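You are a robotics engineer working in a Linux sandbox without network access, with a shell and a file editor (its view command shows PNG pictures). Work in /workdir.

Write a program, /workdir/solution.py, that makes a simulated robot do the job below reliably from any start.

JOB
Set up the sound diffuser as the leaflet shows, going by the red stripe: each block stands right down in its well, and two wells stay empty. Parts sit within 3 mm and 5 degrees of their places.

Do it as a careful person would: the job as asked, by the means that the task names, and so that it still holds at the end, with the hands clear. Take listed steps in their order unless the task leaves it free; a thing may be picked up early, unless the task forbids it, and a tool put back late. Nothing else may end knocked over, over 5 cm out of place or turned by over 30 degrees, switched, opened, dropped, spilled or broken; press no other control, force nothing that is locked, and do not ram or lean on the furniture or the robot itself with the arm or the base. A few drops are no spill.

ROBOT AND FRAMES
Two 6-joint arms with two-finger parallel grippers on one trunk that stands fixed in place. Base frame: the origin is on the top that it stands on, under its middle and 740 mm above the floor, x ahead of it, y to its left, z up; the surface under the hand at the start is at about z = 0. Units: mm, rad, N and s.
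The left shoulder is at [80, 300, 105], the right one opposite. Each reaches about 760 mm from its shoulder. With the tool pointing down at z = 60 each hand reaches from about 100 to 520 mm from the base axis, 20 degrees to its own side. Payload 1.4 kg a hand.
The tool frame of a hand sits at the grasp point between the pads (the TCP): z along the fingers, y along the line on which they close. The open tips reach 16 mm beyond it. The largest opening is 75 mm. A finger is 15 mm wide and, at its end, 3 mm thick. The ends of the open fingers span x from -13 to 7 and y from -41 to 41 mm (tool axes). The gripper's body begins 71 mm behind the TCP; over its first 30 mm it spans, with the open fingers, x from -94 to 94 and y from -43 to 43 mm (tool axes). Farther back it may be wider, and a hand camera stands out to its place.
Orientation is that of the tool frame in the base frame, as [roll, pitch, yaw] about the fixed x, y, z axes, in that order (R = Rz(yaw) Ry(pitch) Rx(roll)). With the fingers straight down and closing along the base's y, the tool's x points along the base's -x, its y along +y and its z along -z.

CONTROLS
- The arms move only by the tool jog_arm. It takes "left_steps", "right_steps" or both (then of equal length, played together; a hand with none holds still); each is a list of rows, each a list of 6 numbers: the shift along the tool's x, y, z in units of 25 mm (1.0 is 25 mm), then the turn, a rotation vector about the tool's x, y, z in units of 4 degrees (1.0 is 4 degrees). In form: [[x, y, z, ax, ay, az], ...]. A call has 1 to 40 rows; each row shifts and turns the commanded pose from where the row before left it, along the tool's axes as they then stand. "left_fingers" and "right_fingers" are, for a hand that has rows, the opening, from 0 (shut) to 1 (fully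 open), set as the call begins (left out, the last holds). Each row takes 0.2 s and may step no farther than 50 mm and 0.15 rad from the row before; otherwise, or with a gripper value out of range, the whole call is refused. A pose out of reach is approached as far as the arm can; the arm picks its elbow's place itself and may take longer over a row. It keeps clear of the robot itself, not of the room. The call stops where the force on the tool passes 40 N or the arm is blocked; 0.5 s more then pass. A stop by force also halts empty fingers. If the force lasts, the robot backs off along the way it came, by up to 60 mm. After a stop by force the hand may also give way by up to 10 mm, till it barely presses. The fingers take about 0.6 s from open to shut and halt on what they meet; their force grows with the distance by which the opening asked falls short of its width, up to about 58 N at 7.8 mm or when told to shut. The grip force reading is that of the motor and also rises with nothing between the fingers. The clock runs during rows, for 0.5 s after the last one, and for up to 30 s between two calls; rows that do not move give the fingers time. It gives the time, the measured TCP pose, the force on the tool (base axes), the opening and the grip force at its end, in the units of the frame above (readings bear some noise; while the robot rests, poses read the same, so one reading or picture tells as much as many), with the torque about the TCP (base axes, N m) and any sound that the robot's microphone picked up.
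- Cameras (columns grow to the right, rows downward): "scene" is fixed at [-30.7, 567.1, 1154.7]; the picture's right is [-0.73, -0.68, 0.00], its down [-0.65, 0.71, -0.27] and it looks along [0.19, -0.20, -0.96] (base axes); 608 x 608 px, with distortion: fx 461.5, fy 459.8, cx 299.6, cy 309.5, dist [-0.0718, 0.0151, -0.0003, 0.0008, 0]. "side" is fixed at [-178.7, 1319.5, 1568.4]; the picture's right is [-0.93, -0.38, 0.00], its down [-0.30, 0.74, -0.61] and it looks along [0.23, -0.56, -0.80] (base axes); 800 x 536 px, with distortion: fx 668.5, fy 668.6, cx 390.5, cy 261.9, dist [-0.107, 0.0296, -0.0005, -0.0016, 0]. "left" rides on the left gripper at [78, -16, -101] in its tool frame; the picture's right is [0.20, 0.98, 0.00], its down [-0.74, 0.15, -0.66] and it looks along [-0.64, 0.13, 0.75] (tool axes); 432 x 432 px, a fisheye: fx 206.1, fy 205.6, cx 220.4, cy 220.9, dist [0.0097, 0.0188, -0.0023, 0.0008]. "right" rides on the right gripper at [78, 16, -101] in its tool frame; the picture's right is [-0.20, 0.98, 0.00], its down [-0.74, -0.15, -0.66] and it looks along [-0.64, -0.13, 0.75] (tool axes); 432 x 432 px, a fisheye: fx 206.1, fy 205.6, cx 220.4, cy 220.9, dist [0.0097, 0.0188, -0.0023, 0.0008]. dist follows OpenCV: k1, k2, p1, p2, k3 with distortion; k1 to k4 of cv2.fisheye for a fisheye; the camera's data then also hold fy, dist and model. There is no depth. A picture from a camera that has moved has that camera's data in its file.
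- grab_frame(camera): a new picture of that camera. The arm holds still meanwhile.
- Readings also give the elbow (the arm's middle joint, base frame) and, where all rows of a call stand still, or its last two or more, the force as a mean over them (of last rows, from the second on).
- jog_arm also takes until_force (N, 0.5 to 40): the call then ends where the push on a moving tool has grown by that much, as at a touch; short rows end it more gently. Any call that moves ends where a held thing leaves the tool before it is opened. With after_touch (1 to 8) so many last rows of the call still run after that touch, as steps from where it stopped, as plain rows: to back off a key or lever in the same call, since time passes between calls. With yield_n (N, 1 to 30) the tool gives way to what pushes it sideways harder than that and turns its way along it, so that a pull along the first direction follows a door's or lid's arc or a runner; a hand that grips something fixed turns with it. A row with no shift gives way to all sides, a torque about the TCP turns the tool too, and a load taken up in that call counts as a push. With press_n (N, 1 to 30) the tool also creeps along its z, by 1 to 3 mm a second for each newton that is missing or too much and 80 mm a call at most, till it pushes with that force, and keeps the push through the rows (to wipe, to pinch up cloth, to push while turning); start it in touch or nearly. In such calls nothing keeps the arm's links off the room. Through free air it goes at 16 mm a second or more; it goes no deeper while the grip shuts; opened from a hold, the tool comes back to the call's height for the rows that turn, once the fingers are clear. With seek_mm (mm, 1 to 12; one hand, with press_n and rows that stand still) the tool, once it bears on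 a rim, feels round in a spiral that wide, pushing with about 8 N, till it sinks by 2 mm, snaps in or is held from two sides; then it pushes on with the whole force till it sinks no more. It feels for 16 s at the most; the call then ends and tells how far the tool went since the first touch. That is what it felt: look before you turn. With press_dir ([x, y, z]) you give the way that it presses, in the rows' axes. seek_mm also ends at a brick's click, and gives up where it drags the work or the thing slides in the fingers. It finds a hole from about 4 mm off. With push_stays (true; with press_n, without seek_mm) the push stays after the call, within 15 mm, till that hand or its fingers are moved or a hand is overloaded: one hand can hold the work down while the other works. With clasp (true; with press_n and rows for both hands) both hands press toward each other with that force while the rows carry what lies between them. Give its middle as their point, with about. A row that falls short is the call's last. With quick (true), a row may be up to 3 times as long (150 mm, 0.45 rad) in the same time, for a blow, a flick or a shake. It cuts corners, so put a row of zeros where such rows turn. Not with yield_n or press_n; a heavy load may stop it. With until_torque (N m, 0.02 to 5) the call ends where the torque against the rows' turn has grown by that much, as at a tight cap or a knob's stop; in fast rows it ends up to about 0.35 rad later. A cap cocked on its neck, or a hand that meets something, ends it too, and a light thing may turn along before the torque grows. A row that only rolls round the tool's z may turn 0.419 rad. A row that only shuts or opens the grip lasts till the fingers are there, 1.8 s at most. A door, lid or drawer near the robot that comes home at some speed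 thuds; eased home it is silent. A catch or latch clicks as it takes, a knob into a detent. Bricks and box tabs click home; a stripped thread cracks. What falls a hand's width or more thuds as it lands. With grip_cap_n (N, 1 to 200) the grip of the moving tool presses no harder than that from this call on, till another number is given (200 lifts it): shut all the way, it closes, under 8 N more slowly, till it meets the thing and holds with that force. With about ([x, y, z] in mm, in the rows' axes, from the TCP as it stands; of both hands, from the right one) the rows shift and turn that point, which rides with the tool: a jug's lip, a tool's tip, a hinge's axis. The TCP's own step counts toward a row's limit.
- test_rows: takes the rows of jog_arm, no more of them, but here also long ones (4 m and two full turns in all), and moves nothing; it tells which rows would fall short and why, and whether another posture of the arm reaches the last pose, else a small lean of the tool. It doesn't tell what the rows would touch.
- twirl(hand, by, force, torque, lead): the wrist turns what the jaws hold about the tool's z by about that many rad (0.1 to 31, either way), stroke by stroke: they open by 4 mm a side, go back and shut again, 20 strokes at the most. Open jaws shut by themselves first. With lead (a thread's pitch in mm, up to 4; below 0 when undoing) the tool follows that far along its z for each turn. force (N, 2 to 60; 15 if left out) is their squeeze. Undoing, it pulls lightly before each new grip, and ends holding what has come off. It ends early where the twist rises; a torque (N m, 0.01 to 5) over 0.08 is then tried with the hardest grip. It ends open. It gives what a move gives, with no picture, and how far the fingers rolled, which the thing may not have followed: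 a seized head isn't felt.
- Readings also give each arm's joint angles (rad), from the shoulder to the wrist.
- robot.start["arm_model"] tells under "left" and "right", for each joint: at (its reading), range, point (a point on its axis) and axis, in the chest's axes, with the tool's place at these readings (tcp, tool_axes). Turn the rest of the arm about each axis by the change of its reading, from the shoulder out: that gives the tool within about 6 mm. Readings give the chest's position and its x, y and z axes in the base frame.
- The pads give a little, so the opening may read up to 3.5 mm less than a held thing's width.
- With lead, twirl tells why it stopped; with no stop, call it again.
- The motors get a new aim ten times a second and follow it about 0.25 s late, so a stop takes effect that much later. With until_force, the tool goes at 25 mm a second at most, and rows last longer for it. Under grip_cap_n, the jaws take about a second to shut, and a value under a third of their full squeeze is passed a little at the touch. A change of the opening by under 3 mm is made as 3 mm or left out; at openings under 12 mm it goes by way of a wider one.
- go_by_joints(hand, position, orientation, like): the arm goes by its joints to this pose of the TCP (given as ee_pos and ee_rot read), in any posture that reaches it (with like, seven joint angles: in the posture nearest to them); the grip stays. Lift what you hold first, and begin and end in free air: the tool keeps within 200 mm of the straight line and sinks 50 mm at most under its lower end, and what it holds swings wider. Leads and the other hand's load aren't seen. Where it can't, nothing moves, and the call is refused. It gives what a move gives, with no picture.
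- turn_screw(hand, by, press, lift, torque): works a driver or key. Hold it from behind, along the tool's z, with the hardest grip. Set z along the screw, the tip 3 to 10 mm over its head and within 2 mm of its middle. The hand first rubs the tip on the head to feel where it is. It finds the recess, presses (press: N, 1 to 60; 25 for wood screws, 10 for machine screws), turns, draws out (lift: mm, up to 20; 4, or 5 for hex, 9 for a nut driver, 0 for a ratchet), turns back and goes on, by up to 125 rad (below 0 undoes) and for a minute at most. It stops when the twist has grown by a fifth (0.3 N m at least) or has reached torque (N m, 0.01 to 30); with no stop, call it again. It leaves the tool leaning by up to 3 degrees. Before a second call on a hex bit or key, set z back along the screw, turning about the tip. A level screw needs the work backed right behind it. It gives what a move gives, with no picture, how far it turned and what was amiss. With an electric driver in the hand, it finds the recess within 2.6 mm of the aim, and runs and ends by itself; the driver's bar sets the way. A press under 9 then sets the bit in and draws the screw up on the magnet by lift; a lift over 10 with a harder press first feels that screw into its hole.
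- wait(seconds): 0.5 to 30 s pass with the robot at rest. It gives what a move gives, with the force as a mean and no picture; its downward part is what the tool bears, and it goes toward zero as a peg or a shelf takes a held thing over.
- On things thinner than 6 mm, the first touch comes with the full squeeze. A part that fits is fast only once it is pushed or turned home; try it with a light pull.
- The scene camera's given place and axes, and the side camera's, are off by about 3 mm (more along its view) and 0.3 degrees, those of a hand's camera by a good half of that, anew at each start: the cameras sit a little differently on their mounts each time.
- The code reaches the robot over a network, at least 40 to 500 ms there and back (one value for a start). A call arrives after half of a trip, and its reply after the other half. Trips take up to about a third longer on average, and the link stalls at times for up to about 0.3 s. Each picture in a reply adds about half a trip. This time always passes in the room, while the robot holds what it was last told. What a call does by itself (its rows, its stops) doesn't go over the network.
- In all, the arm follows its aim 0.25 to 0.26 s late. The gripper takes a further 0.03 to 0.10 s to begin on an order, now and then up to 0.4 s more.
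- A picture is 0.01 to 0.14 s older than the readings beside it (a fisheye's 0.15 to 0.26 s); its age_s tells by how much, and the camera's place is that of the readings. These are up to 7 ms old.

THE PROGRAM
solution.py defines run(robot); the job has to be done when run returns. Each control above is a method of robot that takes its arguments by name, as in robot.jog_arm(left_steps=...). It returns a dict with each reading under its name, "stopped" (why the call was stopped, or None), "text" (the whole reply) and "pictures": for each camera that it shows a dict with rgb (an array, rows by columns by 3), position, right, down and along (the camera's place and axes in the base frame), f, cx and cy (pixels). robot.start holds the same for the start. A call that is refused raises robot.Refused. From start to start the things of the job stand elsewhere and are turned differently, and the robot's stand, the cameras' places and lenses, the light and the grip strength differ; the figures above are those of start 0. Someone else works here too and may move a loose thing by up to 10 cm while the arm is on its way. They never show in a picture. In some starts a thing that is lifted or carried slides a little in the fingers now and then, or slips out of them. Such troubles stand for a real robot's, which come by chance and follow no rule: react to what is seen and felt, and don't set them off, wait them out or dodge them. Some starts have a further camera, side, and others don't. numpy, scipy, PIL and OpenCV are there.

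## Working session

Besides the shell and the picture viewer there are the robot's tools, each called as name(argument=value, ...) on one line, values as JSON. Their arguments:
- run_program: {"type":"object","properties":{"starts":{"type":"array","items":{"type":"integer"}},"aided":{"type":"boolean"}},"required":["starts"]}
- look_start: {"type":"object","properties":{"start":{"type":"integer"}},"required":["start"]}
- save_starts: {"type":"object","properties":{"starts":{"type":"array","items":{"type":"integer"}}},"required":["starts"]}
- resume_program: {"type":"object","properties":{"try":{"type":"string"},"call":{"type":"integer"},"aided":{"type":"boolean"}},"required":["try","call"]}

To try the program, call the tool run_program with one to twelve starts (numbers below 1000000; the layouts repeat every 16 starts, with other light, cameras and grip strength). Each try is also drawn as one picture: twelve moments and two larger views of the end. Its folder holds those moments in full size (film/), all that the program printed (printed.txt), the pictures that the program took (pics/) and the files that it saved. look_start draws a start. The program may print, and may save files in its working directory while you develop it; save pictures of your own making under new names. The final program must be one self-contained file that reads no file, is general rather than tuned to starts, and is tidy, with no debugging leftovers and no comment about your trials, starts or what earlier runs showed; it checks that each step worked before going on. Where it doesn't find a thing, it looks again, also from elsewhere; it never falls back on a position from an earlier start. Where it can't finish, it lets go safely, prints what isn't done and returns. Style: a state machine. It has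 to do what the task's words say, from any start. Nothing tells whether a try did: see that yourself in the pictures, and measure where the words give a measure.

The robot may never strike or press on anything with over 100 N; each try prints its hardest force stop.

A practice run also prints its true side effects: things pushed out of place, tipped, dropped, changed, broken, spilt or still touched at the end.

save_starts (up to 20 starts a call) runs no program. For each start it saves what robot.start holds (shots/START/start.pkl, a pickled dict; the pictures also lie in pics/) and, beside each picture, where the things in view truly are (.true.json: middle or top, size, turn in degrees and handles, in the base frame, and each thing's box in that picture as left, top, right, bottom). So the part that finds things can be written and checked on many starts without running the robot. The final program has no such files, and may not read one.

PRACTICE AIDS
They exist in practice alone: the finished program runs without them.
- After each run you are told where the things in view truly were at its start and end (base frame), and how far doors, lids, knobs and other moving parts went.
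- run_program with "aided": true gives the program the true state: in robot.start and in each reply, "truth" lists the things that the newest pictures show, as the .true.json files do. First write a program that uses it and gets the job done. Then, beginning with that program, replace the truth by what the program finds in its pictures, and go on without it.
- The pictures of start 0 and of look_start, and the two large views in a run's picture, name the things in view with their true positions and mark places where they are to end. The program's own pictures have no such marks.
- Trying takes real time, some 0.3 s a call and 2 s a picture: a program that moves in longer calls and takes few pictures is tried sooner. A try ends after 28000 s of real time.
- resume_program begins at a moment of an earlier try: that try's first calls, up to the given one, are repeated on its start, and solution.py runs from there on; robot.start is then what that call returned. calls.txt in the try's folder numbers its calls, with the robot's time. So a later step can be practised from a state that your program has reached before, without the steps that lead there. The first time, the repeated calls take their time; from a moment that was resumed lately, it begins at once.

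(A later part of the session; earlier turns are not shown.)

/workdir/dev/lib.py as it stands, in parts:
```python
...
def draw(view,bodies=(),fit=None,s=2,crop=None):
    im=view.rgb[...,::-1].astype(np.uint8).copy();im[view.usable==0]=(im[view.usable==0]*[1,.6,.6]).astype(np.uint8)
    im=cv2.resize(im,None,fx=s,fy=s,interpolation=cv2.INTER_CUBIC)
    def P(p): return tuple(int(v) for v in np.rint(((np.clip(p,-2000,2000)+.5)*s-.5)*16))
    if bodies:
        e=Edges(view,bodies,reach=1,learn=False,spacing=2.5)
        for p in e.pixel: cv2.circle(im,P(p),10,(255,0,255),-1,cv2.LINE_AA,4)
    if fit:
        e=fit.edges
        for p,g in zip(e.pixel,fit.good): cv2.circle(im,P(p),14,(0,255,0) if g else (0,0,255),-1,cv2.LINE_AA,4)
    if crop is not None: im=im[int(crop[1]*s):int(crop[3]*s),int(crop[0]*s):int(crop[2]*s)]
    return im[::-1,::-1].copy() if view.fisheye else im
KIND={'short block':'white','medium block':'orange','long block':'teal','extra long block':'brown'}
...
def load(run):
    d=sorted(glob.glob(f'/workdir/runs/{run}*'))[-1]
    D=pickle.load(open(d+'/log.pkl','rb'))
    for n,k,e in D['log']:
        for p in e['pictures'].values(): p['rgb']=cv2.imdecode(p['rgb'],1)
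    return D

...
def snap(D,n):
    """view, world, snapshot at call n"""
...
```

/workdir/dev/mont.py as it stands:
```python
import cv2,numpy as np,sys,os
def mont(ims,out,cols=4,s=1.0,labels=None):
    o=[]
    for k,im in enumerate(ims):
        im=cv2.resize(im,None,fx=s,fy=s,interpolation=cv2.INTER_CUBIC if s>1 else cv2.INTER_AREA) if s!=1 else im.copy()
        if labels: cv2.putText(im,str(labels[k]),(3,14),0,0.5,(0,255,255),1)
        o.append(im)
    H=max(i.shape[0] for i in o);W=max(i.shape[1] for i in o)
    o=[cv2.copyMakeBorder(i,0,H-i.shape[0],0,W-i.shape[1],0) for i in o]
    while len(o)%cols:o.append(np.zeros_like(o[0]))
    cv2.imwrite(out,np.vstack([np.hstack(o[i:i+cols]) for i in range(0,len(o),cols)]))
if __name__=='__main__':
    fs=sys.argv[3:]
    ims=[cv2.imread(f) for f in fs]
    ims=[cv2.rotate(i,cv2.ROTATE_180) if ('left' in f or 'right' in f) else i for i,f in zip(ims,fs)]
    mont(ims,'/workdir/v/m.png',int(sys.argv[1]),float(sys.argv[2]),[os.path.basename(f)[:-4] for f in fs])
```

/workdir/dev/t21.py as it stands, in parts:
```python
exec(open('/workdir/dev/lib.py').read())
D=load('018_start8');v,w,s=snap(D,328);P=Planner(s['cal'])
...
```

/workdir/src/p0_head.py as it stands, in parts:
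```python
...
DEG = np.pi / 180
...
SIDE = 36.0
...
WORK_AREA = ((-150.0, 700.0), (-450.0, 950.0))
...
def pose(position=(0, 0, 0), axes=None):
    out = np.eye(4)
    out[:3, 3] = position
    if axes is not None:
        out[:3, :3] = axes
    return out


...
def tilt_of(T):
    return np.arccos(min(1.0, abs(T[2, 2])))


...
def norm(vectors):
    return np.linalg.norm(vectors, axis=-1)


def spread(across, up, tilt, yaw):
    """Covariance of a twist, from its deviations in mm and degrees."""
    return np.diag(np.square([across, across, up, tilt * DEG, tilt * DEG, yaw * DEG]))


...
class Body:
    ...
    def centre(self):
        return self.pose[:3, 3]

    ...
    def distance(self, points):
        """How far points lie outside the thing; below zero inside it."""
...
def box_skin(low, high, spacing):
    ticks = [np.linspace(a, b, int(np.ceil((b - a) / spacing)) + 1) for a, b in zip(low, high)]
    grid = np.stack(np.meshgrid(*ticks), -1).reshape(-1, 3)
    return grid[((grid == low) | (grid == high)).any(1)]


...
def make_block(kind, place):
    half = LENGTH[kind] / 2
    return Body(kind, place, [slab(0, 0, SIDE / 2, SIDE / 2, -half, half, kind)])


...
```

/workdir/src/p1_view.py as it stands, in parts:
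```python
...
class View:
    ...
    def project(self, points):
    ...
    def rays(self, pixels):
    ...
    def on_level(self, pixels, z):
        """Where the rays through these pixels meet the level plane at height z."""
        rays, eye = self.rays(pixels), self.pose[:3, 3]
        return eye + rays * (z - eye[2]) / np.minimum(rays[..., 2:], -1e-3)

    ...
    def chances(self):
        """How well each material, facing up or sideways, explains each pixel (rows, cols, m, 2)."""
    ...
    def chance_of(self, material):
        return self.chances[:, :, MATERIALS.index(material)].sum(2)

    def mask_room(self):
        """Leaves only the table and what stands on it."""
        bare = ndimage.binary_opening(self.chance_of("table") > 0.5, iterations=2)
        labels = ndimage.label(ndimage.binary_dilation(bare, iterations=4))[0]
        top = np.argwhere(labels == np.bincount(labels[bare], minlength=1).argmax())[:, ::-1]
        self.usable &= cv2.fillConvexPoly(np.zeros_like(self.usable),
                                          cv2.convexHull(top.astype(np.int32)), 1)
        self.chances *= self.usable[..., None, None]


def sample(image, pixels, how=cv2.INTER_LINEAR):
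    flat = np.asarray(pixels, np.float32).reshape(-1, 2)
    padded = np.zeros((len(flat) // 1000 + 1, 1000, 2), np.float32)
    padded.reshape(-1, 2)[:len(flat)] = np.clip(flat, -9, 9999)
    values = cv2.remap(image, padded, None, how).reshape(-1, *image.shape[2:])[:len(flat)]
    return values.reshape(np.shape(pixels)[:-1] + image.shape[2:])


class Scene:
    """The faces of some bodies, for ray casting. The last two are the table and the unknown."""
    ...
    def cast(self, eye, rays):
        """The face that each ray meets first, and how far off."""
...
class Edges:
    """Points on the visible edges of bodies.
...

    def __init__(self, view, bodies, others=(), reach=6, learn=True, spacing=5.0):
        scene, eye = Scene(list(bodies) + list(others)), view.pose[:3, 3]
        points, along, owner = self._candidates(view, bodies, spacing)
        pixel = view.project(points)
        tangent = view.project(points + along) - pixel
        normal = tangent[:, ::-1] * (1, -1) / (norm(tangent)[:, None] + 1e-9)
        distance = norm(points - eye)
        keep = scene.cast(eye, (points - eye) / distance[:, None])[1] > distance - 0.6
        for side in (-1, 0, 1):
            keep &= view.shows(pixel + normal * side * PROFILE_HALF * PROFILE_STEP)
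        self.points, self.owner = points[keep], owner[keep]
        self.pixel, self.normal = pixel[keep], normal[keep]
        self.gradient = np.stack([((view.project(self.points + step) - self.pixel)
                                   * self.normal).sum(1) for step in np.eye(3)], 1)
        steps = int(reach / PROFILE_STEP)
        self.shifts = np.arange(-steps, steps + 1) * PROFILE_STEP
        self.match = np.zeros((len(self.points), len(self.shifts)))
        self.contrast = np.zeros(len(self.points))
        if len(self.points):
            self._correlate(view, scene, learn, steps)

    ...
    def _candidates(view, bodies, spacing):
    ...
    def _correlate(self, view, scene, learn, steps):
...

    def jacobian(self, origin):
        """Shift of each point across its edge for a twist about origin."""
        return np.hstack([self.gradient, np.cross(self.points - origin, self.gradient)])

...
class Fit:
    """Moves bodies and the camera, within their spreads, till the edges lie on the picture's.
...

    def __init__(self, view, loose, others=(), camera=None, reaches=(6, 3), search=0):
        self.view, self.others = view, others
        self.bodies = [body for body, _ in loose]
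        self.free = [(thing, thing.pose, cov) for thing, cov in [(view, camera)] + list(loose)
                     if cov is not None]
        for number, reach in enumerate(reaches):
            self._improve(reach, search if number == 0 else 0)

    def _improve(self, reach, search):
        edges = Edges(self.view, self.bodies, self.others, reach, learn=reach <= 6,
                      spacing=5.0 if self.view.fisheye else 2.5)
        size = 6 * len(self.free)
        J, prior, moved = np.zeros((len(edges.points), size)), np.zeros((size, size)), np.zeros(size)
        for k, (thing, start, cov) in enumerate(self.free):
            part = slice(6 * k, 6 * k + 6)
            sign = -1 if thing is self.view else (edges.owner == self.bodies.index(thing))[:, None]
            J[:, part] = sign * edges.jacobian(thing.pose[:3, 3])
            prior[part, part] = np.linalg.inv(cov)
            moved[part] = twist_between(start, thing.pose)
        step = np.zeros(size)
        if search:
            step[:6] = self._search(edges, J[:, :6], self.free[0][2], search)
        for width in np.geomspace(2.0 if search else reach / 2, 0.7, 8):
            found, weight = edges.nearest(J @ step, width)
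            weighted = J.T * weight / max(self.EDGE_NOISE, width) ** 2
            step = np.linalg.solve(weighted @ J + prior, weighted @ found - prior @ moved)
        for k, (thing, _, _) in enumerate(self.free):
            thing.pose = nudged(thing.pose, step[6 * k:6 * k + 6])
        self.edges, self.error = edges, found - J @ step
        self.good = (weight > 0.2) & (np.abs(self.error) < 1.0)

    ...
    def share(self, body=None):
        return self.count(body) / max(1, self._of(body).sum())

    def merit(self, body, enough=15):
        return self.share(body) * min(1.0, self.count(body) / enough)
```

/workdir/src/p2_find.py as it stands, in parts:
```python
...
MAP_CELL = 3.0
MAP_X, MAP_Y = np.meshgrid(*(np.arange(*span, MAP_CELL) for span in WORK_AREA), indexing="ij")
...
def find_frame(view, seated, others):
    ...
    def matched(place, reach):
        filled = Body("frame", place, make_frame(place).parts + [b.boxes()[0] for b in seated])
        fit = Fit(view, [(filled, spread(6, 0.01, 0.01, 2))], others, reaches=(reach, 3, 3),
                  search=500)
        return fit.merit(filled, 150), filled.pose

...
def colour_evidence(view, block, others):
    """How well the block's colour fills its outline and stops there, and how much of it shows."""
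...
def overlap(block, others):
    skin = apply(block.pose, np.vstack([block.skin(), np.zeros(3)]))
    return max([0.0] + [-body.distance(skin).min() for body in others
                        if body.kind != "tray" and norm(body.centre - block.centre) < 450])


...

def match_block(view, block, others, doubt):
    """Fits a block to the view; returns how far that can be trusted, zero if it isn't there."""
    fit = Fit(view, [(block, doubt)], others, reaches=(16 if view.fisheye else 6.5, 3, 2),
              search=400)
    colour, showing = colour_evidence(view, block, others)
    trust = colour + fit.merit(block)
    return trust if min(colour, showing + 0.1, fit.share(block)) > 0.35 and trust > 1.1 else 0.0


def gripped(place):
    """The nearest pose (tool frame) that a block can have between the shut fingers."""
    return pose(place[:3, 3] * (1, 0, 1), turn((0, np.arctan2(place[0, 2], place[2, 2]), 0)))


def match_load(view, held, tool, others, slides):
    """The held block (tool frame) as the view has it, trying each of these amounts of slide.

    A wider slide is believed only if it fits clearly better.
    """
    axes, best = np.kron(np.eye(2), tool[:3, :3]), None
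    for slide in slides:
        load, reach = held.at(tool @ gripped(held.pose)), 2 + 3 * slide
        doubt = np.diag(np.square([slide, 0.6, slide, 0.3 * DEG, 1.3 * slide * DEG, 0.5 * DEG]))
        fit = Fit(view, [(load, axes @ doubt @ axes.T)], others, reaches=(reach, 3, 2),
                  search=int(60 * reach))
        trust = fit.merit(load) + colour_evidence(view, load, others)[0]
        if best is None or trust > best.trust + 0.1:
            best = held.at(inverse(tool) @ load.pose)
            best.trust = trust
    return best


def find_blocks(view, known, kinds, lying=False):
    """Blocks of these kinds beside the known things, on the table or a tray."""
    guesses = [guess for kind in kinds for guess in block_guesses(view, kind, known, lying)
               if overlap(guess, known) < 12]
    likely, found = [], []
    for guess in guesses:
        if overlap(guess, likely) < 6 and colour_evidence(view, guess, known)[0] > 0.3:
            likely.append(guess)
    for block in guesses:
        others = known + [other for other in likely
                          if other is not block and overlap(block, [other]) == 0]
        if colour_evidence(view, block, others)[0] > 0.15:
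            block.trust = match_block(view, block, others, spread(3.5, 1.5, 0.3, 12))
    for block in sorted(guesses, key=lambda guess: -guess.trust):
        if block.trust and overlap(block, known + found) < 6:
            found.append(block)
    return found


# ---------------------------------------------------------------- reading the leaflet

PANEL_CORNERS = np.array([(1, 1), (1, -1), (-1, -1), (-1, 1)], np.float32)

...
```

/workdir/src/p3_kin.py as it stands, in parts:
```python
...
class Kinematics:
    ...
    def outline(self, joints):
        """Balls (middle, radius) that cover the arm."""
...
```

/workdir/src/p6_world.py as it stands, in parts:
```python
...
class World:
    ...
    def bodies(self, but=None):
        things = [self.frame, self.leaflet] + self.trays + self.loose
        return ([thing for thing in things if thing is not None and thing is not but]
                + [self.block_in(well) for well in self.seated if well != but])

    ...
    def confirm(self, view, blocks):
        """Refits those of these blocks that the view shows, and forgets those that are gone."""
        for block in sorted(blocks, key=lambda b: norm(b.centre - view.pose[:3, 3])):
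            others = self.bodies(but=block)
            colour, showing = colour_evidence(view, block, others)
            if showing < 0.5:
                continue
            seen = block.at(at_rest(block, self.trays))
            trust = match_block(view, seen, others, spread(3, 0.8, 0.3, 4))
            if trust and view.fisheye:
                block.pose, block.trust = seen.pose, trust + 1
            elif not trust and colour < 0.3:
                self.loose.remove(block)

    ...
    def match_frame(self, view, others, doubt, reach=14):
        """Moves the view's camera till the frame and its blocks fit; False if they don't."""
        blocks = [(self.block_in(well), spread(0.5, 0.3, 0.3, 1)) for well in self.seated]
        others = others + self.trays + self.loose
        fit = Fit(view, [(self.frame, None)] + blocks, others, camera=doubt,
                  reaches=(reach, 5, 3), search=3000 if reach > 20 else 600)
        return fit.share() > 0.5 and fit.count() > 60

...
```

run_program(starts=[13,14,15,16,17,18], aided=true)

```text
start 13: the program ran to its end; ended at 516 s after 155 calls; force stops 0; side effects: none; picture: runs/019_start13/film.png
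truly, at the start (base frame, mm): diffuser frame middle [260.0, 260.0, 20.0], turned -90.0 degrees; short block middle [181.0, 499.0, 28.0], turned -95.0 degrees; short block middle [181.0, 88.0, 28.0], turned -88.0 degrees; short block middle [181.0, 566.0, 28.0], turned -92.0 degrees; short block middle [181.0, -180.0, 28.0], turned -85.0 degrees; short block middle [181.0, -113.0, 28.0], turned -89.0 degrees; medium block middle [181.0, 432.0, 40.0], turned -93.0 degrees; medium block middle [181.0, 633.0, 40.0], turned -86.0 degrees; medium block middle [181.0, 700.0, 40.0], turned -90.0 degrees; medium block middle [181.0, 21.0, 40.0], turned -94.0 degrees; long block middle [181.0, -46.0, 53.0], turned -87.0 degrees; long block middle [251.0, 466.0, 53.0], turned -91.0 degrees; long block middle [251.0, -146.0, 53.0], turned -95.0 degrees; long block middle [251.0, -79.0, 53.0], turned -88.0 degrees; extra long block middle [251.0, 600.0, 65.0], turned -92.0 degrees; extra long block middle [251.0, 667.0, 65.0], turned -85.0 degrees
truly, at the end (base frame, mm): diffuser frame middle [260.0, 260.0, 20.0], turned -90.0 degrees; short block middle [181.0, 499.0, 28.0], turned -95.0 degrees; short block middle [181.0, 88.0, 28.0], turned -88.0 degrees; short block middle [181.0, 567.0, 28.0], turned -91.0 degrees; short block middle [181.0, -179.0, 28.0], turned -86.0 degrees; short block middle [181.0, -113.0, 28.0], turned -89.0 degrees; medium block middle [181.0, 432.0, 40.0], turned -93.0 degrees; medium block middle [181.0, 633.0, 40.0], turned -86.0 degrees; medium block middle [181.0, 700.0, 40.0], turned -90.0 degrees; medium block middle [181.0, 21.0, 40.0], turned -94.0 degrees; long block middle [179.0, -46.0, 53.0], turned -89.0 degrees; long block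 middle [251.0, 465.0, 53.0], turned -91.0 degrees; long block middle [250.0, -146.0, 53.0], turned -93.0 degrees; long block middle [306.0, -38.0, 27.0], turned 0.0 degrees; extra long block middle [251.0, 599.0, 65.0], turned -92.0 degrees; extra long block middle [251.0, 666.0, 65.0], turned -85.0 degrees
END t 515.1 calls 155 real 558 cpu 42

start 14: the program ran to its end; ended at 1029 s after 336 calls; force stops 0; side effects: none; picture: runs/019_start14/film.png
truly, at the start (base frame, mm): diffuser frame middle [260.0, 260.0, 20.0], turned -90.0 degrees; short block middle [151.0, 504.0, 28.0], turned -97.0 degrees; short block middle [181.0, 88.0, 28.0], turned -88.0 degrees; short block middle [153.0, 571.0, 28.0], turned -94.0 degrees; short block middle [181.0, -180.0, 28.0], turned -85.0 degrees; short block middle [181.0, -113.0, 28.0], turned -89.0 degrees; medium block middle [149.0, 437.0, 40.0], turned -95.0 degrees; medium block middle [155.0, 638.0, 40.0], turned -88.0 degrees; medium block middle [157.0, 705.0, 40.0], turned -92.0 degrees; medium block middle [181.0, 21.0, 40.0], turned -94.0 degrees; long block middle [181.0, -46.0, 53.0], turned -87.0 degrees; long block middle [220.0, 469.0, 53.0], turned -93.0 degrees; long block middle [251.0, -146.0, 53.0], turned -95.0 degrees; long block middle [251.0, -79.0, 53.0], turned -88.0 degrees; extra long block middle [224.0, 603.0, 65.0], turned -94.0 degrees; extra long block middle [226.0, 670.0, 65.0], turned -87.0 degrees
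truly, at the end (base frame, mm): diffuser frame middle [260.0, 260.0, 20.0], turned -90.0 degrees; short block middle [280.0, 178.0, 48.0], turned 90.0 degrees; short block middle [198.0, 301.0, 48.0], turned 90.0 degrees; short block middle [281.0, 342.0, 48.0], turned -91.0 degrees; short block middle [240.0, 219.0, 48.0], turned 0.0 degrees; short block middle [322.0, 301.0, 48.0], turned 0.0 degrees; medium block middle [240.0, 342.0, 60.0], turned 180.0 degrees; medium block middle [199.0, 178.0, 60.0], turned 90.0 degrees; medium block middle [322.0, 219.0, 60.0], turned 90.0 degrees; medium block middle [239.0, 260.0, 60.0], turned 180.0 degrees; long block middle [179.0, -47.0, 53.0], turned -80.0 degrees; long block middle [220.0, 469.0, 53.0], turned -93.0 degrees; long block middle [322.0, 342.0, 73.0], turned 0.0 degrees; long block middle [312.0, -70.0, 26.0], turned -75.0 degrees; extra long block middle [290.0, 600.0, 26.0], turned -90.0 degrees; extra long block middle [226.0, 670.0, 65.0], turned -87.0 degrees
END t 1028.9 calls 336 real 1206 cpu 74

start 15: the program ran to its end; ended at 607 s after 184 calls; force stops 0; side effects: none; picture: runs/019_start15/film.png
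truly, at the start (base frame, mm): diffuser frame middle [260.0, 260.0, 20.0], turned -90.0 degrees; short block middle [170.0, 500.0, 28.0], turned -95.0 degrees; short block middle [181.0, 88.0, 28.0], turned -88.0 degrees; short block middle [170.0, 567.0, 28.0], turned -92.0 degrees; short block middle [181.0, -180.0, 28.0], turned -85.0 degrees; short block middle [181.0, -113.0, 28.0], turned -89.0 degrees; medium block middle [171.0, 433.0, 40.0], turned -93.0 degrees; medium block middle [170.0, 634.0, 40.0], turned -86.0 degrees; medium block middle [170.0, 701.0, 40.0], turned -90.0 degrees; medium block middle [181.0, 21.0, 40.0], turned -94.0 degrees; long block middle [181.0, -46.0, 53.0], turned -87.0 degrees; long block middle [241.0, 466.0, 53.0], turned -91.0 degrees; long block middle [251.0, -146.0, 53.0], turned -95.0 degrees; long block middle [251.0, -79.0, 53.0], turned -88.0 degrees; extra long block middle [240.0, 600.0, 65.0], turned -92.0 degrees; extra long block middle [240.0, 667.0, 65.0], turned -85.0 degrees
truly, at the end (base frame, mm): diffuser frame middle [260.0, 260.0, 20.0], turned -90.0 degrees; short block middle [169.0, 498.0, 28.0], turned -95.0 degrees; short block middle [181.0, 88.0, 28.0], turned -88.0 degrees; short block middle [170.0, 567.0, 28.0], turned -92.0 degrees; short block middle [181.0, -180.0, 28.0], turned -85.0 degrees; short block middle [181.0, -113.0, 28.0], turned -89.0 degrees; medium block middle [169.0, 431.0, 40.0], turned -91.0 degrees; medium block middle [121.0, 632.0, 26.0], turned -83.0 degrees; medium block middle [170.0, 701.0, 40.0], turned -90.0 degrees; medium block middle [181.0, 21.0, 40.0], turned -94.0 degrees; long block middle [181.0, -46.0, 53.0], turned -87.0 degrees; long block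 middle [241.0, 466.0, 53.0], turned -91.0 degrees; long block middle [251.0, -147.0, 53.0], turned -95.0 degrees; long block middle [249.0, -79.0, 53.0], turned -85.0 degrees; extra long block middle [281.0, 185.0, 87.0], turned -90.0 degrees; extra long block middle [240.0, 667.0, 65.0], turned -85.0 degrees
END t 606.3 calls 184 real 684 cpu 67

start 16: the program ran to its end; ended at 847 s after 282 calls; force stops 0; side effects: none; picture: runs/019_start16/film.png
truly, at the start (base frame, mm): diffuser frame middle [260.0, 260.0, 20.0], turned -90.0 degrees; short block middle [181.0, 499.0, 28.0], turned -95.0 degrees; short block middle [181.0, 88.0, 28.0], turned -88.0 degrees; short block middle [181.0, 566.0, 28.0], turned -92.0 degrees; short block middle [181.0, -180.0, 28.0], turned -85.0 degrees; short block middle [181.0, -113.0, 28.0], turned -89.0 degrees; medium block middle [181.0, 432.0, 40.0], turned -93.0 degrees; medium block middle [181.0, 633.0, 40.0], turned -86.0 degrees; medium block middle [181.0, 700.0, 40.0], turned -90.0 degrees; medium block middle [181.0, 21.0, 40.0], turned -94.0 degrees; long block middle [181.0, -46.0, 53.0], turned -87.0 degrees; long block middle [251.0, 466.0, 53.0], turned -91.0 degrees; long block middle [251.0, -146.0, 53.0], turned -95.0 degrees; long block middle [251.0, -79.0, 53.0], turned -88.0 degrees; extra long block middle [251.0, 600.0, 65.0], turned -92.0 degrees; extra long block middle [251.0, 667.0, 65.0], turned -85.0 degrees
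truly, at the end (base frame, mm): diffuser frame middle [260.0, 260.0, 20.0], turned -90.0 degrees; short block middle [240.0, 219.0, 48.0], turned 90.0 degrees; short block middle [280.0, 178.0, 48.0], turned 90.0 degrees; short block middle [199.0, 301.0, 48.0], turned 180.0 degrees; short block middle [322.0, 301.0, 48.0], turned 0.0 degrees; short block middle [281.0, 342.0, 48.0], turned 90.0 degrees; medium block middle [322.0, 219.0, 60.0], turned -90.0 degrees; medium block middle [135.0, 631.0, 27.0], turned -115.0 degrees; medium block middle [240.0, 342.0, 60.0], turned 90.0 degrees; medium block middle [181.0, 21.0, 40.0], turned -94.0 degrees; long block middle [179.0, -43.0, 53.0], turned -86.0 degrees; long block middle [251.0, 466.0, 53.0], turned -91.0 degrees; long block middle [251.0, -146.0, 53.0], turned -95.0 degrees; long block middle [251.0, -78.0, 53.0], turned -86.0 degrees; extra long block middle [354.0, 70.0, 18.0], turned -73.0 degrees; extra long block middle [194.0, 689.0, 28.0], turned 0.0 degrees
END t 846.6 calls 282 real 954 cpu 67

start 17: the program ran to its end; ended at 849 s after 283 calls; force stops 0; side effects: none; picture: runs/019_start17/film.png
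truly, at the start (base frame, mm): diffuser frame middle [260.0, 260.0, 20.0], turned -90.0 degrees; short block middle [181.0, 499.0, 28.0], turned -95.0 degrees; short block middle [181.0, 88.0, 28.0], turned -88.0 degrees; short block middle [181.0, 566.0, 28.0], turned -92.0 degrees; short block middle [181.0, -180.0, 28.0], turned -85.0 degrees; short block middle [181.0, -113.0, 28.0], turned -89.0 degrees; medium block middle [181.0, 432.0, 40.0], turned -93.0 degrees; medium block middle [181.0, 633.0, 40.0], turned -86.0 degrees; medium block middle [181.0, 700.0, 40.0], turned -90.0 degrees; medium block middle [181.0, 21.0, 40.0], turned -94.0 degrees; long block middle [181.0, -46.0, 53.0], turned -87.0 degrees; long block middle [251.0, 466.0, 53.0], turned -91.0 degrees; long block middle [251.0, -146.0, 53.0], turned -95.0 degrees; long block middle [251.0, -79.0, 53.0], turned -88.0 degrees; extra long block middle [251.0, 600.0, 65.0], turned -92.0 degrees; extra long block middle [251.0, 667.0, 65.0], turned -85.0 degrees
truly, at the end (base frame, mm): diffuser frame middle [260.0, 260.0, 20.0], turned -90.0 degrees; short block middle [198.0, 301.0, 48.0], turned 90.0 degrees; short block middle [280.0, 342.0, 48.0], turned 90.0 degrees; short block middle [240.0, 219.0, 48.0], turned 180.0 degrees; short block middle [281.0, 178.0, 48.0], turned 0.0 degrees; short block middle [321.0, 301.0, 48.0], turned 0.0 degrees; medium block middle [322.0, 219.0, 60.0], turned -90.0 degrees; medium block middle [181.0, 633.0, 40.0], turned -86.0 degrees; medium block middle [239.0, 342.0, 60.0], turned 90.0 degrees; medium block middle [181.0, 21.0, 40.0], turned -94.0 degrees; long block middle [181.0, -46.0, 53.0], turned -87.0 degrees; long block middle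 [251.0, 467.0, 53.0], turned -89.0 degrees; long block middle [251.0, -143.0, 53.0], turned -95.0 degrees; long block middle [251.0, -80.0, 53.0], turned -88.0 degrees; extra long block middle [251.0, 599.0, 65.0], turned -92.0 degrees; extra long block middle [349.0, 514.0, 18.0], turned 30.0 degrees
END t 848.5 calls 283 real 984 cpu 68

start 18: the program ran to its end; ended at 1006 s after 324 calls; force stops 0; side effects: none; picture: runs/019_start18/film.png
truly, at the start (base frame, mm): diffuser frame middle [260.0, 263.0, 20.0], turned -90.0 degrees; short block middle [160.0, 506.0, 28.0], turned -99.0 degrees; short block middle [174.0, 90.0, 28.0], turned -88.0 degrees; short block middle [164.0, 573.0, 28.0], turned -96.0 degrees; short block middle [176.0, -178.0, 28.0], turned -85.0 degrees; short block middle [175.0, -111.0, 28.0], turned -89.0 degrees; medium block middle [156.0, 439.0, 40.0], turned -97.0 degrees; medium block middle [168.0, 640.0, 40.0], turned -90.0 degrees; medium block middle [172.0, 707.0, 40.0], turned -94.0 degrees; medium block middle [175.0, 23.0, 40.0], turned -94.0 degrees; long block middle [175.0, -44.0, 53.0], turned -87.0 degrees; long block middle [228.0, 469.0, 53.0], turned -95.0 degrees; long block middle [246.0, -144.0, 53.0], turned -95.0 degrees; long block middle [245.0, -77.0, 53.0], turned -88.0 degrees; extra long block middle [236.0, 602.0, 65.0], turned -96.0 degrees; extra long block middle [240.0, 669.0, 65.0], turned -89.0 degrees
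truly, at the end (base frame, mm): diffuser frame middle [260.0, 263.0, 20.0], turned -90.0 degrees; short block middle [199.0, 304.0, 48.0], turned 90.0 degrees; short block middle [281.0, 181.0, 48.0], turned 90.0 degrees; short block middle [239.0, 222.0, 48.0], turned 90.0 degrees; short block middle [321.0, 303.0, 48.0], turned 0.0 degrees; short block middle [280.0, 344.0, 48.0], turned 90.0 degrees; medium block middle [198.0, 180.0, 60.0], turned 0.0 degrees; medium block middle [322.0, 222.0, 60.0], turned 90.0 degrees; medium block middle [239.0, 345.0, 60.0], turned 90.0 degrees; medium block middle [240.0, 263.0, 60.0], turned -180.0 degrees; long block middle [176.0, -44.0, 53.0], turned -87.0 degrees; long block middle [225.0, 467.0, 53.0], turned -93.0 degrees; long block middle [321.0, 344.0, 73.0], turned 0.0 degrees; long block middle [284.0, 110.0, 37.0], turned 111.0 degrees; extra long block middle [236.0, 602.0, 65.0], turned -96.0 degrees; extra long block middle [239.0, 666.0, 65.0], turned -89.0 degrees
END t 1006.1 calls 324 real 1202 cpu 74
```

```bash
cd /workdir && cat > dev/ed.py <<'E'
def sub(f,a,b,c=1):
    import glob
    f=glob.glob(f'/workdir/src/p{f}_*.py')[0] if isinstance(f,int) else f
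    s=open(f).read();assert a in s,(f,a);open(f,'w').write(s.replace(a,b,c))
def cut(f,a,z,b):
    """replace from a up to (not including) z"""
    import glob
    f=glob.glob(f'/workdir/src/p{f}_*.py')[0] if isinstance(f,int) else f
    s=open(f).read();i=s.index(a);j=s.index(z,i+1) if z else len(s);open(f,'w').write(s[:i]+b+s[j:])
E
python3 - <<'E'
exec(open('/workdir/dev/ed.py').read())
sub(1,'''    def __init__(self, view, bodies, others=(), reach=6, learn=True, spacing=5.0):
        scene, eye = Scene(list(bodies) + list(others)), view.pose[:3, 3]
        points, along, owner = self._candidates(view, bodies, spacing)''','''    def __init__(self, view, bodies, others, reach):
        scene, eye = Scene(list(bodies) + list(others)), view.pose[:3, 3]
        points, along, owner = self._candidates(view, bodies, 5.0 if view.fisheye else 2.5)''')
sub(1,"self._correlate(view, scene, learn, steps)","self._correlate(view, scene, reach <= 6, steps)")
sub(1,'''    def jacobian(self, origin):''','''    def join(self, other):
        for name in ("points", "owner", "pixel", "normal", "gradient", "match", "contrast"):
            setattr(self, name, np.concatenate([getattr(self, name), getattr(other, name)]))
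        return self

    def jacobian(self, origin):''')
cut(1,'''    def __init__(self, view, loose, others=()''','''        size = 6 * len''','''    def __init__(self, views, loose, others, reaches, search, camera=None):
        self.views, self.others = views, others
        self.bodies = [body for body, _ in loose]
        self.free = [(thing, thing.pose, cov) for thing, cov in [(views[0], camera)] + loose
                     if cov is not None]
        for number, reach in enumerate(reaches):
            self._improve(reach, search if number == 0 else 0)

    def _improve(self, reach, search):
        edges = functools.reduce(Edges.join, (Edges(view, self.bodies, self.others, reach)
                                              for view in self.views))
''')
sub(1,"sign = -1 if thing is self.view else","sign = -1 if thing in self.views else")
sub(1,'''    def mask_room(self):
        """Leaves only the table and what stands on it."""''','''    def mask_room(self):
        """Leaves only the table and what stands on it; returns the table's outline."""''')
sub(1,'''        self.usable &= cv2.fillConvexPoly(np.zeros_like(self.usable),
                                          cv2.convexHull(top.astype(np.int32)), 1)
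        self.chances *= self.usable[..., None, None]
''','''        hull = cv2.convexHull(top.astype(np.int32))[:, 0]
        self.usable &= cv2.fillConvexPoly(np.zeros_like(self.usable), hull, 1)
        self.chances *= self.usable[..., None, None]
        return self.on_level(hull, 0)
''')
sub(2,"Fit(view, [(filled","Fit([view], [(filled")
sub(2,"Fit(view, [(load","Fit([view], [(load")
sub(6,"Fit(view, [(self.frame","Fit([view], [(self.frame")
cut(2,"def match_block(","def gripped",'''def match_block(views, block, others, doubt):
    """Fits a block to the views; returns how far that can be trusted, zero if it isn't there."""
    fit = Fit(views, [(block, doubt)], others, (16 if views[0].fisheye else 6.5, 3, 2), 400)
    colours, showing = np.transpose([colour_evidence(view, block, others) for view in views])
    colour = np.average(colours, weights=showing + 1e-6)
    trust = colour + fit.merit(block)
    return trust if min(colour, max(showing) + 0.1, fit.share()) > 0.35 and trust > 1.1 else 0.0


''')
sub(2,"match_block(view, block, others, spread(3.5","match_block([view], block, others, spread(3.5")
sub(6,"match_block(view, seen","match_block([view], seen")
sub(2,'''

# ---------------------------------------------------------------- reading the leaflet''','''

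class StrayColour:
    """Where some views have a block's colour although no known thing accounts for it."""

    def __init__(self, views, kind, known, table):
        self.views, self.kind, self.known = views, kind, known
        cells = np.rint((table[:, :2] - np.min(WORK_AREA, 1)) / MAP_CELL).astype(np.int32)
        self.table = cv2.fillConvexPoly(np.zeros(MAP_X.T.shape, np.uint8), cells, 1)
        self.maps = [self._map(view) for view in views]
        half = make_block(kind, pose()).parts[0][1]
        points, normals = [], []
        for normal in np.vstack([np.eye(3), -np.eye(3)]):
            inset = (half - 4.5) * (normal == 0)
            points.append(box_skin(half * normal - inset, half * normal + inset, 10))
            normals.append(np.tile(normal, (len(points[-1]), 1)))
        self.points, self.normals = np.vstack(points), np.vstack(normals)

    def _map(self, view):
        """For each pixel, how much it speaks for such a block, and how far off the known lies."""
        scene, pixels = Scene(self.known), view.pixels()
        faces, depth = scene.cast(view.pose[:3, 3], view.rays(pixels))
        expected = np.take_along_axis(view.chances.sum(3), scene.material[faces][..., None], 2)
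        cells = (view.on_level(pixels, 0)[..., :2] - np.min(WORK_AREA, 1)) / MAP_CELL
        printed = [k for k, body in enumerate(self.known) if body.kind == "leaflet"]
        motley = np.isin(scene.owner[faces], printed) | (sample(self.table, cells) == 0)
        gain = view.chance_of(self.kind) - np.maximum(expected[..., 0], np.where(motley, 1, 0.3))
        return np.dstack([gain * view.usable, depth]).astype(np.float32)

    def spots(self):
        """Points near which such a block may be, the likeliest first."""
        peaks, spots = [], []
        for view, (gain, depth) in zip(self.views, (np.moveaxis(m, 2, 0) for m in self.maps)):
            size = 2 * int(SIDE / 2 * view.focal[0] / view.pose[2, 3]) + 1
            blurred = cv2.blur(np.maximum(gain, 0), (size, size))
            for row, col in np.argwhere((blurred == ndimage.maximum_filter(blurred, 2 * size))
                                        & (blurred > 0.2)):
                ray = view.rays((col, row))
                peaks.append((-blurred[row, col], *view.pose[:3, 3] + ray * (depth[row, col] - 30)))
        for _, *spot in sorted(peaks):
            if all(norm(other - spot) > 55 for other in spots):
                spots.append(np.array(spot))
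        return spots

    def _cover(self, centres, turns, near):
        """How much stray colour a block covers in each pose, less how deep it sinks into things."""
        axes = turns.as_matrix().transpose(0, 2, 1)
        points, normals = centres[:, None] + self.points @ axes, self.normals @ axes
        gaps = np.min([points[..., 2]] + [body.distance(points) for body in near], 0)
        total = 0.004 * np.minimum(gaps.min(1) + 1, 0)
        for view, stray in zip(self.views, self.maps):
            gain, depth = np.moveaxis(sample(stray, view.project(points)), 2, 0)
            sight = view.pose[:3, 3] - points
            facing = np.maximum((normals * sight).sum(2), 0) / norm(sight)
            total += (gain * facing * (norm(sight) < depth + 2)).mean(1) / len(self.views)
        return total

    def guesses(self, spot):
        """The standing, lying and leaning blocks near a spot that cover the colour best."""
        random, count = np.random.default_rng(0), 160
        near = [body for body in self.known if body.distance(spot) < 110]
        for first, tilt in ((0, 0), (90, 0), (90, 0.3), (45, 1.5)):
            centres, turns = spot[None], Rotation.from_rotvec([(0, first * DEG, 0)])
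            for scale, kept in zip(np.geomspace(1, 0.06, 10), np.geomspace(30, 3, 10).astype(int)):
                parents = np.arange(count) % len(centres)
                steps = scale * random.standard_normal((count, 6))
                steps[:len(centres)] = 0
                centres = centres[parents] + 18 * steps[:, :3]
                turns = Rotation.from_rotvec(steps[:, 3:] * (tilt, tilt, 1.2)) * turns[parents]
                cover = self._cover(centres, turns, near)
                best = np.argsort(-cover)[:kept]
                centres, turns = centres[best], turns[best]
            if cover.max() > 0.015:
                yield make_block(self.kind, pose(centres[0], turns[0].as_matrix()))

    def block_near(self, spot):
        """The block near a spot, however it lies; None if its edges don't bear it out."""
        found = []
        for block in self.guesses(spot):
            for doubt in (spread(4, 4, 8, 12), spread(2, 2, 3, 3)):
                block.trust = match_block(self.views, block, self.known, doubt)
            if block.trust and overlap(block, self.known) < 6:
                found.append(block)
        return max(found, key=lambda block: block.trust, default=None)


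# ---------------------------------------------------------------- reading the leaflet''')
sub('dev/lib.py',"e=Edges(view,bodies,reach=1,learn=False,spacing=2.5)","e=Edges(view,bodies,[],6.5)")
E
cat > dev/t22.py <<'E'
exec(open('/workdir/dev/lib.py').read())
import re
def bstr(b): return f"{b.kind[0]}({b.centre[0]:.0f},{b.centre[1]:.0f},{b.centre[2]:.0f}|{tilt_of(b.pose)/DEG:.0f}|{b.trust:.2f})"
run=sys.argv[1];D=load(run);ims=[];fallen=[]
only=[int(a) for a in sys.argv[2:]]
for l in open(glob.glob(f'/workdir/runs/{run}*')[0]+'/log.txt'):
    m=re.match(r'DROP (\d+) (\w+) \[(.*)\]',l)
    if not m: continue
    n,kind,p=int(m[1]),m[2],np.array(m[3].split(),float)
    if only and n not in only: continue
    ns=[s['n'] for s in D['snaps'] if s['n']>n and 'views_about' in s['by']][:3]
    S=[snap(D,k) for k in ns];V=[s[0] for s in S];w=S[0][1]
    t=time.time();known=w.bodies()+fallen
    table=snap(D,next(s['n'] for s in D['snaps'] if s['whole']))[0].mask_room()
    sc=StrayColour(V,kind,known,table);spots=[s for s in sc.spots() if norm((s-p)[:2])<200]
    res=[sc.block_near(s) for s in spots[:3]]
    b=max(filter(None,res),key=lambda b:b.trust,default=None)
    tr=[t_ for k in ns for t_ in D['log'][k-1][2]['truth'] if KIND.get(t_['name'])==kind and all(norm(k.centre-t_['centre'])>12 for k in known if k.kind==kind)]
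    tr=min(tr,key=lambda t:norm((b.centre if b else p)-t['centre']),default=None)
    print(n,kind,p.round(),len(spots),[r and bstr(r) for r in res],'TRUE',tr and (tr['centre'],tr['tilt']),f'{time.time()-t:.0f}s',flush=True)
    c=b.centre if b else (spots[0] if spots else p);row=[]
    for v in V:
        u=np.clip(v.project(c),55,432-55).astype(int);row.append(draw(v,[b] if b else (),crop=(u[0]-55,u[1]-55,u[0]+55,u[1]+55),s=1.5)[:164,:164])
    ims.append(np.vstack(row))
    if b: fallen.append(b)
cv2.imwrite(f'/workdir/v/{run}.png',np.hstack(ims))
E
python3 dev/t22.py 019_start13 > /tmp/a 2>&1 & python3 dev/t22.py 019_start14 > /tmp/b 2>&1; wait; cat /tmp/a /tmp/b
```

```text
49 teal [245. -77.  42.] 3 ['t(300,-35,25|80|1.68)', 't(300,-35,25|80|1.68)', None] TRUE ([306.0, -38.0, 27.0], 100) 9s
64 brown [246.  -9.  38.] 3 ['b(243,-6,65|0|1.75)', 'b(243,-6,65|0|1.75)', 'b(243,-6,65|0|1.75)'] TRUE None 14s
82 white [189. 287.  55.] 3 ['w(177,89,26|5|1.74)', None, 'w(177,98,36|78|1.29)'] TRUE ([181.0, 88.0, 28.0], 0) 10s
98 teal [ 244. -143.   46.] 4 ['t(243,-143,53|0|1.68)', 't(243,-143,53|0|1.68)', 't(243,-143,53|0|1.68)'] TRUE ([250.0, -146.0, 53.0], 0) 11s
113 white [ 174. -176.   57.] 1 ['w(174,-175,28|3|1.49)'] TRUE ([181.0, -179.0, 28.0], 0) 5s
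129 white [322. 200.  55.] 3 ['w(478,278,36|75|1.43)', 'w(484,281,23|80|1.37)', None] TRUE ([181.0, 567.0, 28.0], 0) 7s
145 teal [175. -43.  50.] 2 ['t(173,-42,53|1|1.74)', 't(173,-42,53|1|1.74)'] TRUE ([179.0, -46.0, 53.0], 0) 9s
225 brown [226. 543.  51.] 3 ['b(224,540,64|0|1.79)', 'b(224,540,64|0|1.80)', 'b(224,540,64|0|1.79)'] TRUE None 11s
240 brown [228. 610.  59.] 1 ['b(293,605,25|82|1.86)'] TRUE ([290.0, 600.0, 26.0], 98) 5s
258 teal [197. 306. 136.] 1 ['t(223,473,52|0|1.79)'] TRUE ([220.0, 469.0, 53.0], 0) 6s
275 teal [181. -42.  34.] 2 ['t(180,-44,51|0|1.66)', 't(180,-44,51|0|1.65)'] TRUE ([179.0, -47.0, 53.0], 0) 8s
291 teal [251. -78.  48.] 2 ['t(313,-68,23|80|1.81)', None] TRUE ([312.0, -70.0, 26.0], 99) 6s
311 brown [291. 304. 136.] 0 [] TRUE None 2s
326 brown [252. -11.  46.] 5 ['b(253,-8,64|1|1.49)', 'b(253,-8,64|1|1.49)', 'b(253,50,65|0|1.53)'] TRUE None 13s
```

```bash
cd /workdir && grep -B5 "^DROP \(82\|129\)" runs/019_start13/log.txt | cut -c1-150;  for i in 15 17; do python3 dev/t22.py 019_start$i > /tmp/a 2>&1 & python3 dev/t22.py 019_start$((i+1)) > /tmp/b 2>&1; wait; cat /tmp/a; echo; cat /tmp/b; echo; done; python3 -c "
import cv2,numpy as np
cv2.imwrite('v/a.png',np.vstack([cv2.imread(f'v/019_start{i}.png') for i in (13,14)]))"
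```

```text
   move 79 t 284.8 [175.4  90.5  84.3] err [ 0.1 -1.8  0.7 -0.3 -0.1  0. ] F [-0.5, -1.4, 1.4] w 48.3 
   move 80 t 288.9 [176.   91.5  47.6] err [ 0.7 -0.7  0.9 -0.3 -0.2  0.1] F [0.3, -1.0, 0.2] w 48.3 
   fingers 0 35.1 53.4 [0.14, -0.57, 0.49]
TAKE 81 -> carry 
   fingers 48 48.1 0.0 [0.25, -0.49, 0.76]
DROP 82 white [189.3 287.1  55. ]
--
   move 126 t 425.1 [185.3 568.9  84.1] err [-1.1 -1.2 -0.1  0.   0.3 -0.1] F [-0.7, -1.2, -0.5] w 48.1 
   move 127 t 429.2 [185.7 570.8  48.7] err [-0.7  0.7  1.6  0.5  0.1  0.1] F [-0.2, -1.3, 0.3] w 48.1 
   fingers 0 35.5 52.4 [0.42, 0.93, 1.29]
TAKE 128 -> carry 
   fingers 48 47.5 0.0 [-0.3, -0.71, 0.43]
DROP 129 white [322.5 199.7  55. ]
72 white [181. 496.  42.] 2 ['w(181,497,27|1|1.70)', None] TRUE ([169.0, 498.0, 28.0], 0) 8s
88 brown [251. 533.  43.] 3 ['b(250,530,66|0|1.80)', 'b(250,530,66|0|1.80)', 'b(250,530,66|0|1.80)'] TRUE None 12s
107 brown [291. 177.  55.] 3 [None, 'b(292,176,98|1|1.38)', None] TRUE ([281.0, 178.0, 85.0], 0) 13s
124 orange [180. 632.  54.] 1 ['o(131,630,26|76|1.75)'] TRUE ([121.0, 632.0, 26.0], 104) 5s
141 orange [182. 430.  40.] 1 ['o(180,430,39|1|1.70)'] TRUE ([169.0, 431.0, 40.0], 0) 5s
159 brown [334. 188.  55.] 1 [None] TRUE ([281.0, 185.0, 87.0], 7) 4s
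174 teal [263. -81.  40.] 4 ['t(260,-82,51|0|1.66)', 't(260,-82,51|0|1.66)', 't(260,-82,51|0|1.66)'] TRUE ([249.0, -79.0, 53.0], 0) 12s

170 brown [256. 668.  38.] 3 ['b(256,666,66|0|1.82)', 'b(256,666,66|0|1.83)', None] TRUE ([251.0, 665.0, 65.0], 0) 11s
189 teal [254. -80.  56.] 3 ['t(253,-78,53|0|1.83)', 't(253,-78,53|0|1.83)', None] TRUE ([251.0, -78.0, 53.0], 0) 10s
206 teal [323. 132. 111.] 0 [] TRUE ([251.0, 466.0, 53.0], 0) 2s
222 brown [255. 534.  38.] 4 ['b(256,533,65|0|1.73)', 'b(256,533,65|0|1.73)', None] TRUE ([194.0, 689.0, 28.0], 85) 11s
238 brown [254. -13.  41.] 3 ['b(253,-11,65|0|1.84)', 'b(253,-11,65|0|1.84)', 'b(253,-11,65|0|1.84)'] TRUE ([194.0, 689.0, 28.0], 85) 12s
256 brown [330. 202. 111.] 3 ['b(358,69,17|90|1.84)', None, None] TRUE ([354.0, 70.0, 18.0], 90) 9s
272 teal [184. -46.  48.] 2 ['t(182,-43,52|1|1.75)', 't(182,-43,52|1|1.75)'] TRUE ([179.0, -43.0, 53.0], 0) 8s

176 teal [ 250. -147.   34.] 4 ['t(249,-142,53|0|1.69)', 't(249,-142,53|0|1.69)', 't(249,-142,53|0|1.69)'] TRUE ([251.0, -143.0, 53.0], 0) 11s
192 brown [252. 536.  53.] 3 ['b(252,534,64|0|1.81)', 'b(252,534,64|0|1.81)', 'b(252,534,64|0|1.81)'] TRUE None 11s
209 teal [205. 291. 111.] 0 [] TRUE ([251.0, -80.0, 53.0], 0) 2s
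224 brown [250.  54.  51.] 4 ['b(254,60,65|0|1.73)', 'b(254,60,65|0|1.73)', 'b(254,60,65|0|1.73)'] TRUE None 13s
239 brown [250. -13.  48.] 3 ['b(251,-11,65|0|1.62)', 'b(251,-11,65|0|1.62)', 'b(251,-11,65|0|1.61)'] TRUE None 12s
257 brown [303. 362. 111.] 2 ['b(351,516,17|90|1.76)', None] TRUE ([349.0, 514.0, 18.0], 90) 8s
273 teal [252. 467.  48.] 2 ['t(252,469,51|0|1.75)', 't(252,469,51|0|1.75)'] TRUE ([251.0, 467.0, 53.0], 0) 9s

217 brown [238. 672.  44.] 3 ['b(238,668,64|0|1.83)', 'b(238,668,64|0|1.84)', 'b(238,668,64|0|1.84)'] TRUE ([239.0, 666.0, 65.0], 0) 11s
232 brown [231. 538.  50.] 2 ['b(230,537,65|0|1.86)', 'b(230,537,65|0|1.86)'] TRUE None 8s
250 teal [263. 177. 136.] 1 ['t(284,110,35|85|1.77)'] TRUE ([284.0, 110.0, 37.0], 95) 6s
265 teal [174. -43.  42.] 2 ['t(174,-43,52|0|1.79)', 't(174,-43,52|0|1.79)'] TRUE ([176.0, -44.0, 53.0], 0) 7s
280 brown [244.  -9.  50.] 3 ['b(244,-7,65|0|1.87)', 'b(244,-7,65|0|1.87)', 'b(244,-7,65|0|1.87)'] TRUE None 10s
299 brown [313. 394. 136.] 2 ['b(360,494,17|90|1.79)', None] TRUE None 8s
314 teal [226. 471.  35.] 2 ['t(223,469,52|0|1.83)', 't(223,469,52|0|1.83)'] TRUE ([225.0, 467.0, 53.0], 0) 9s
```

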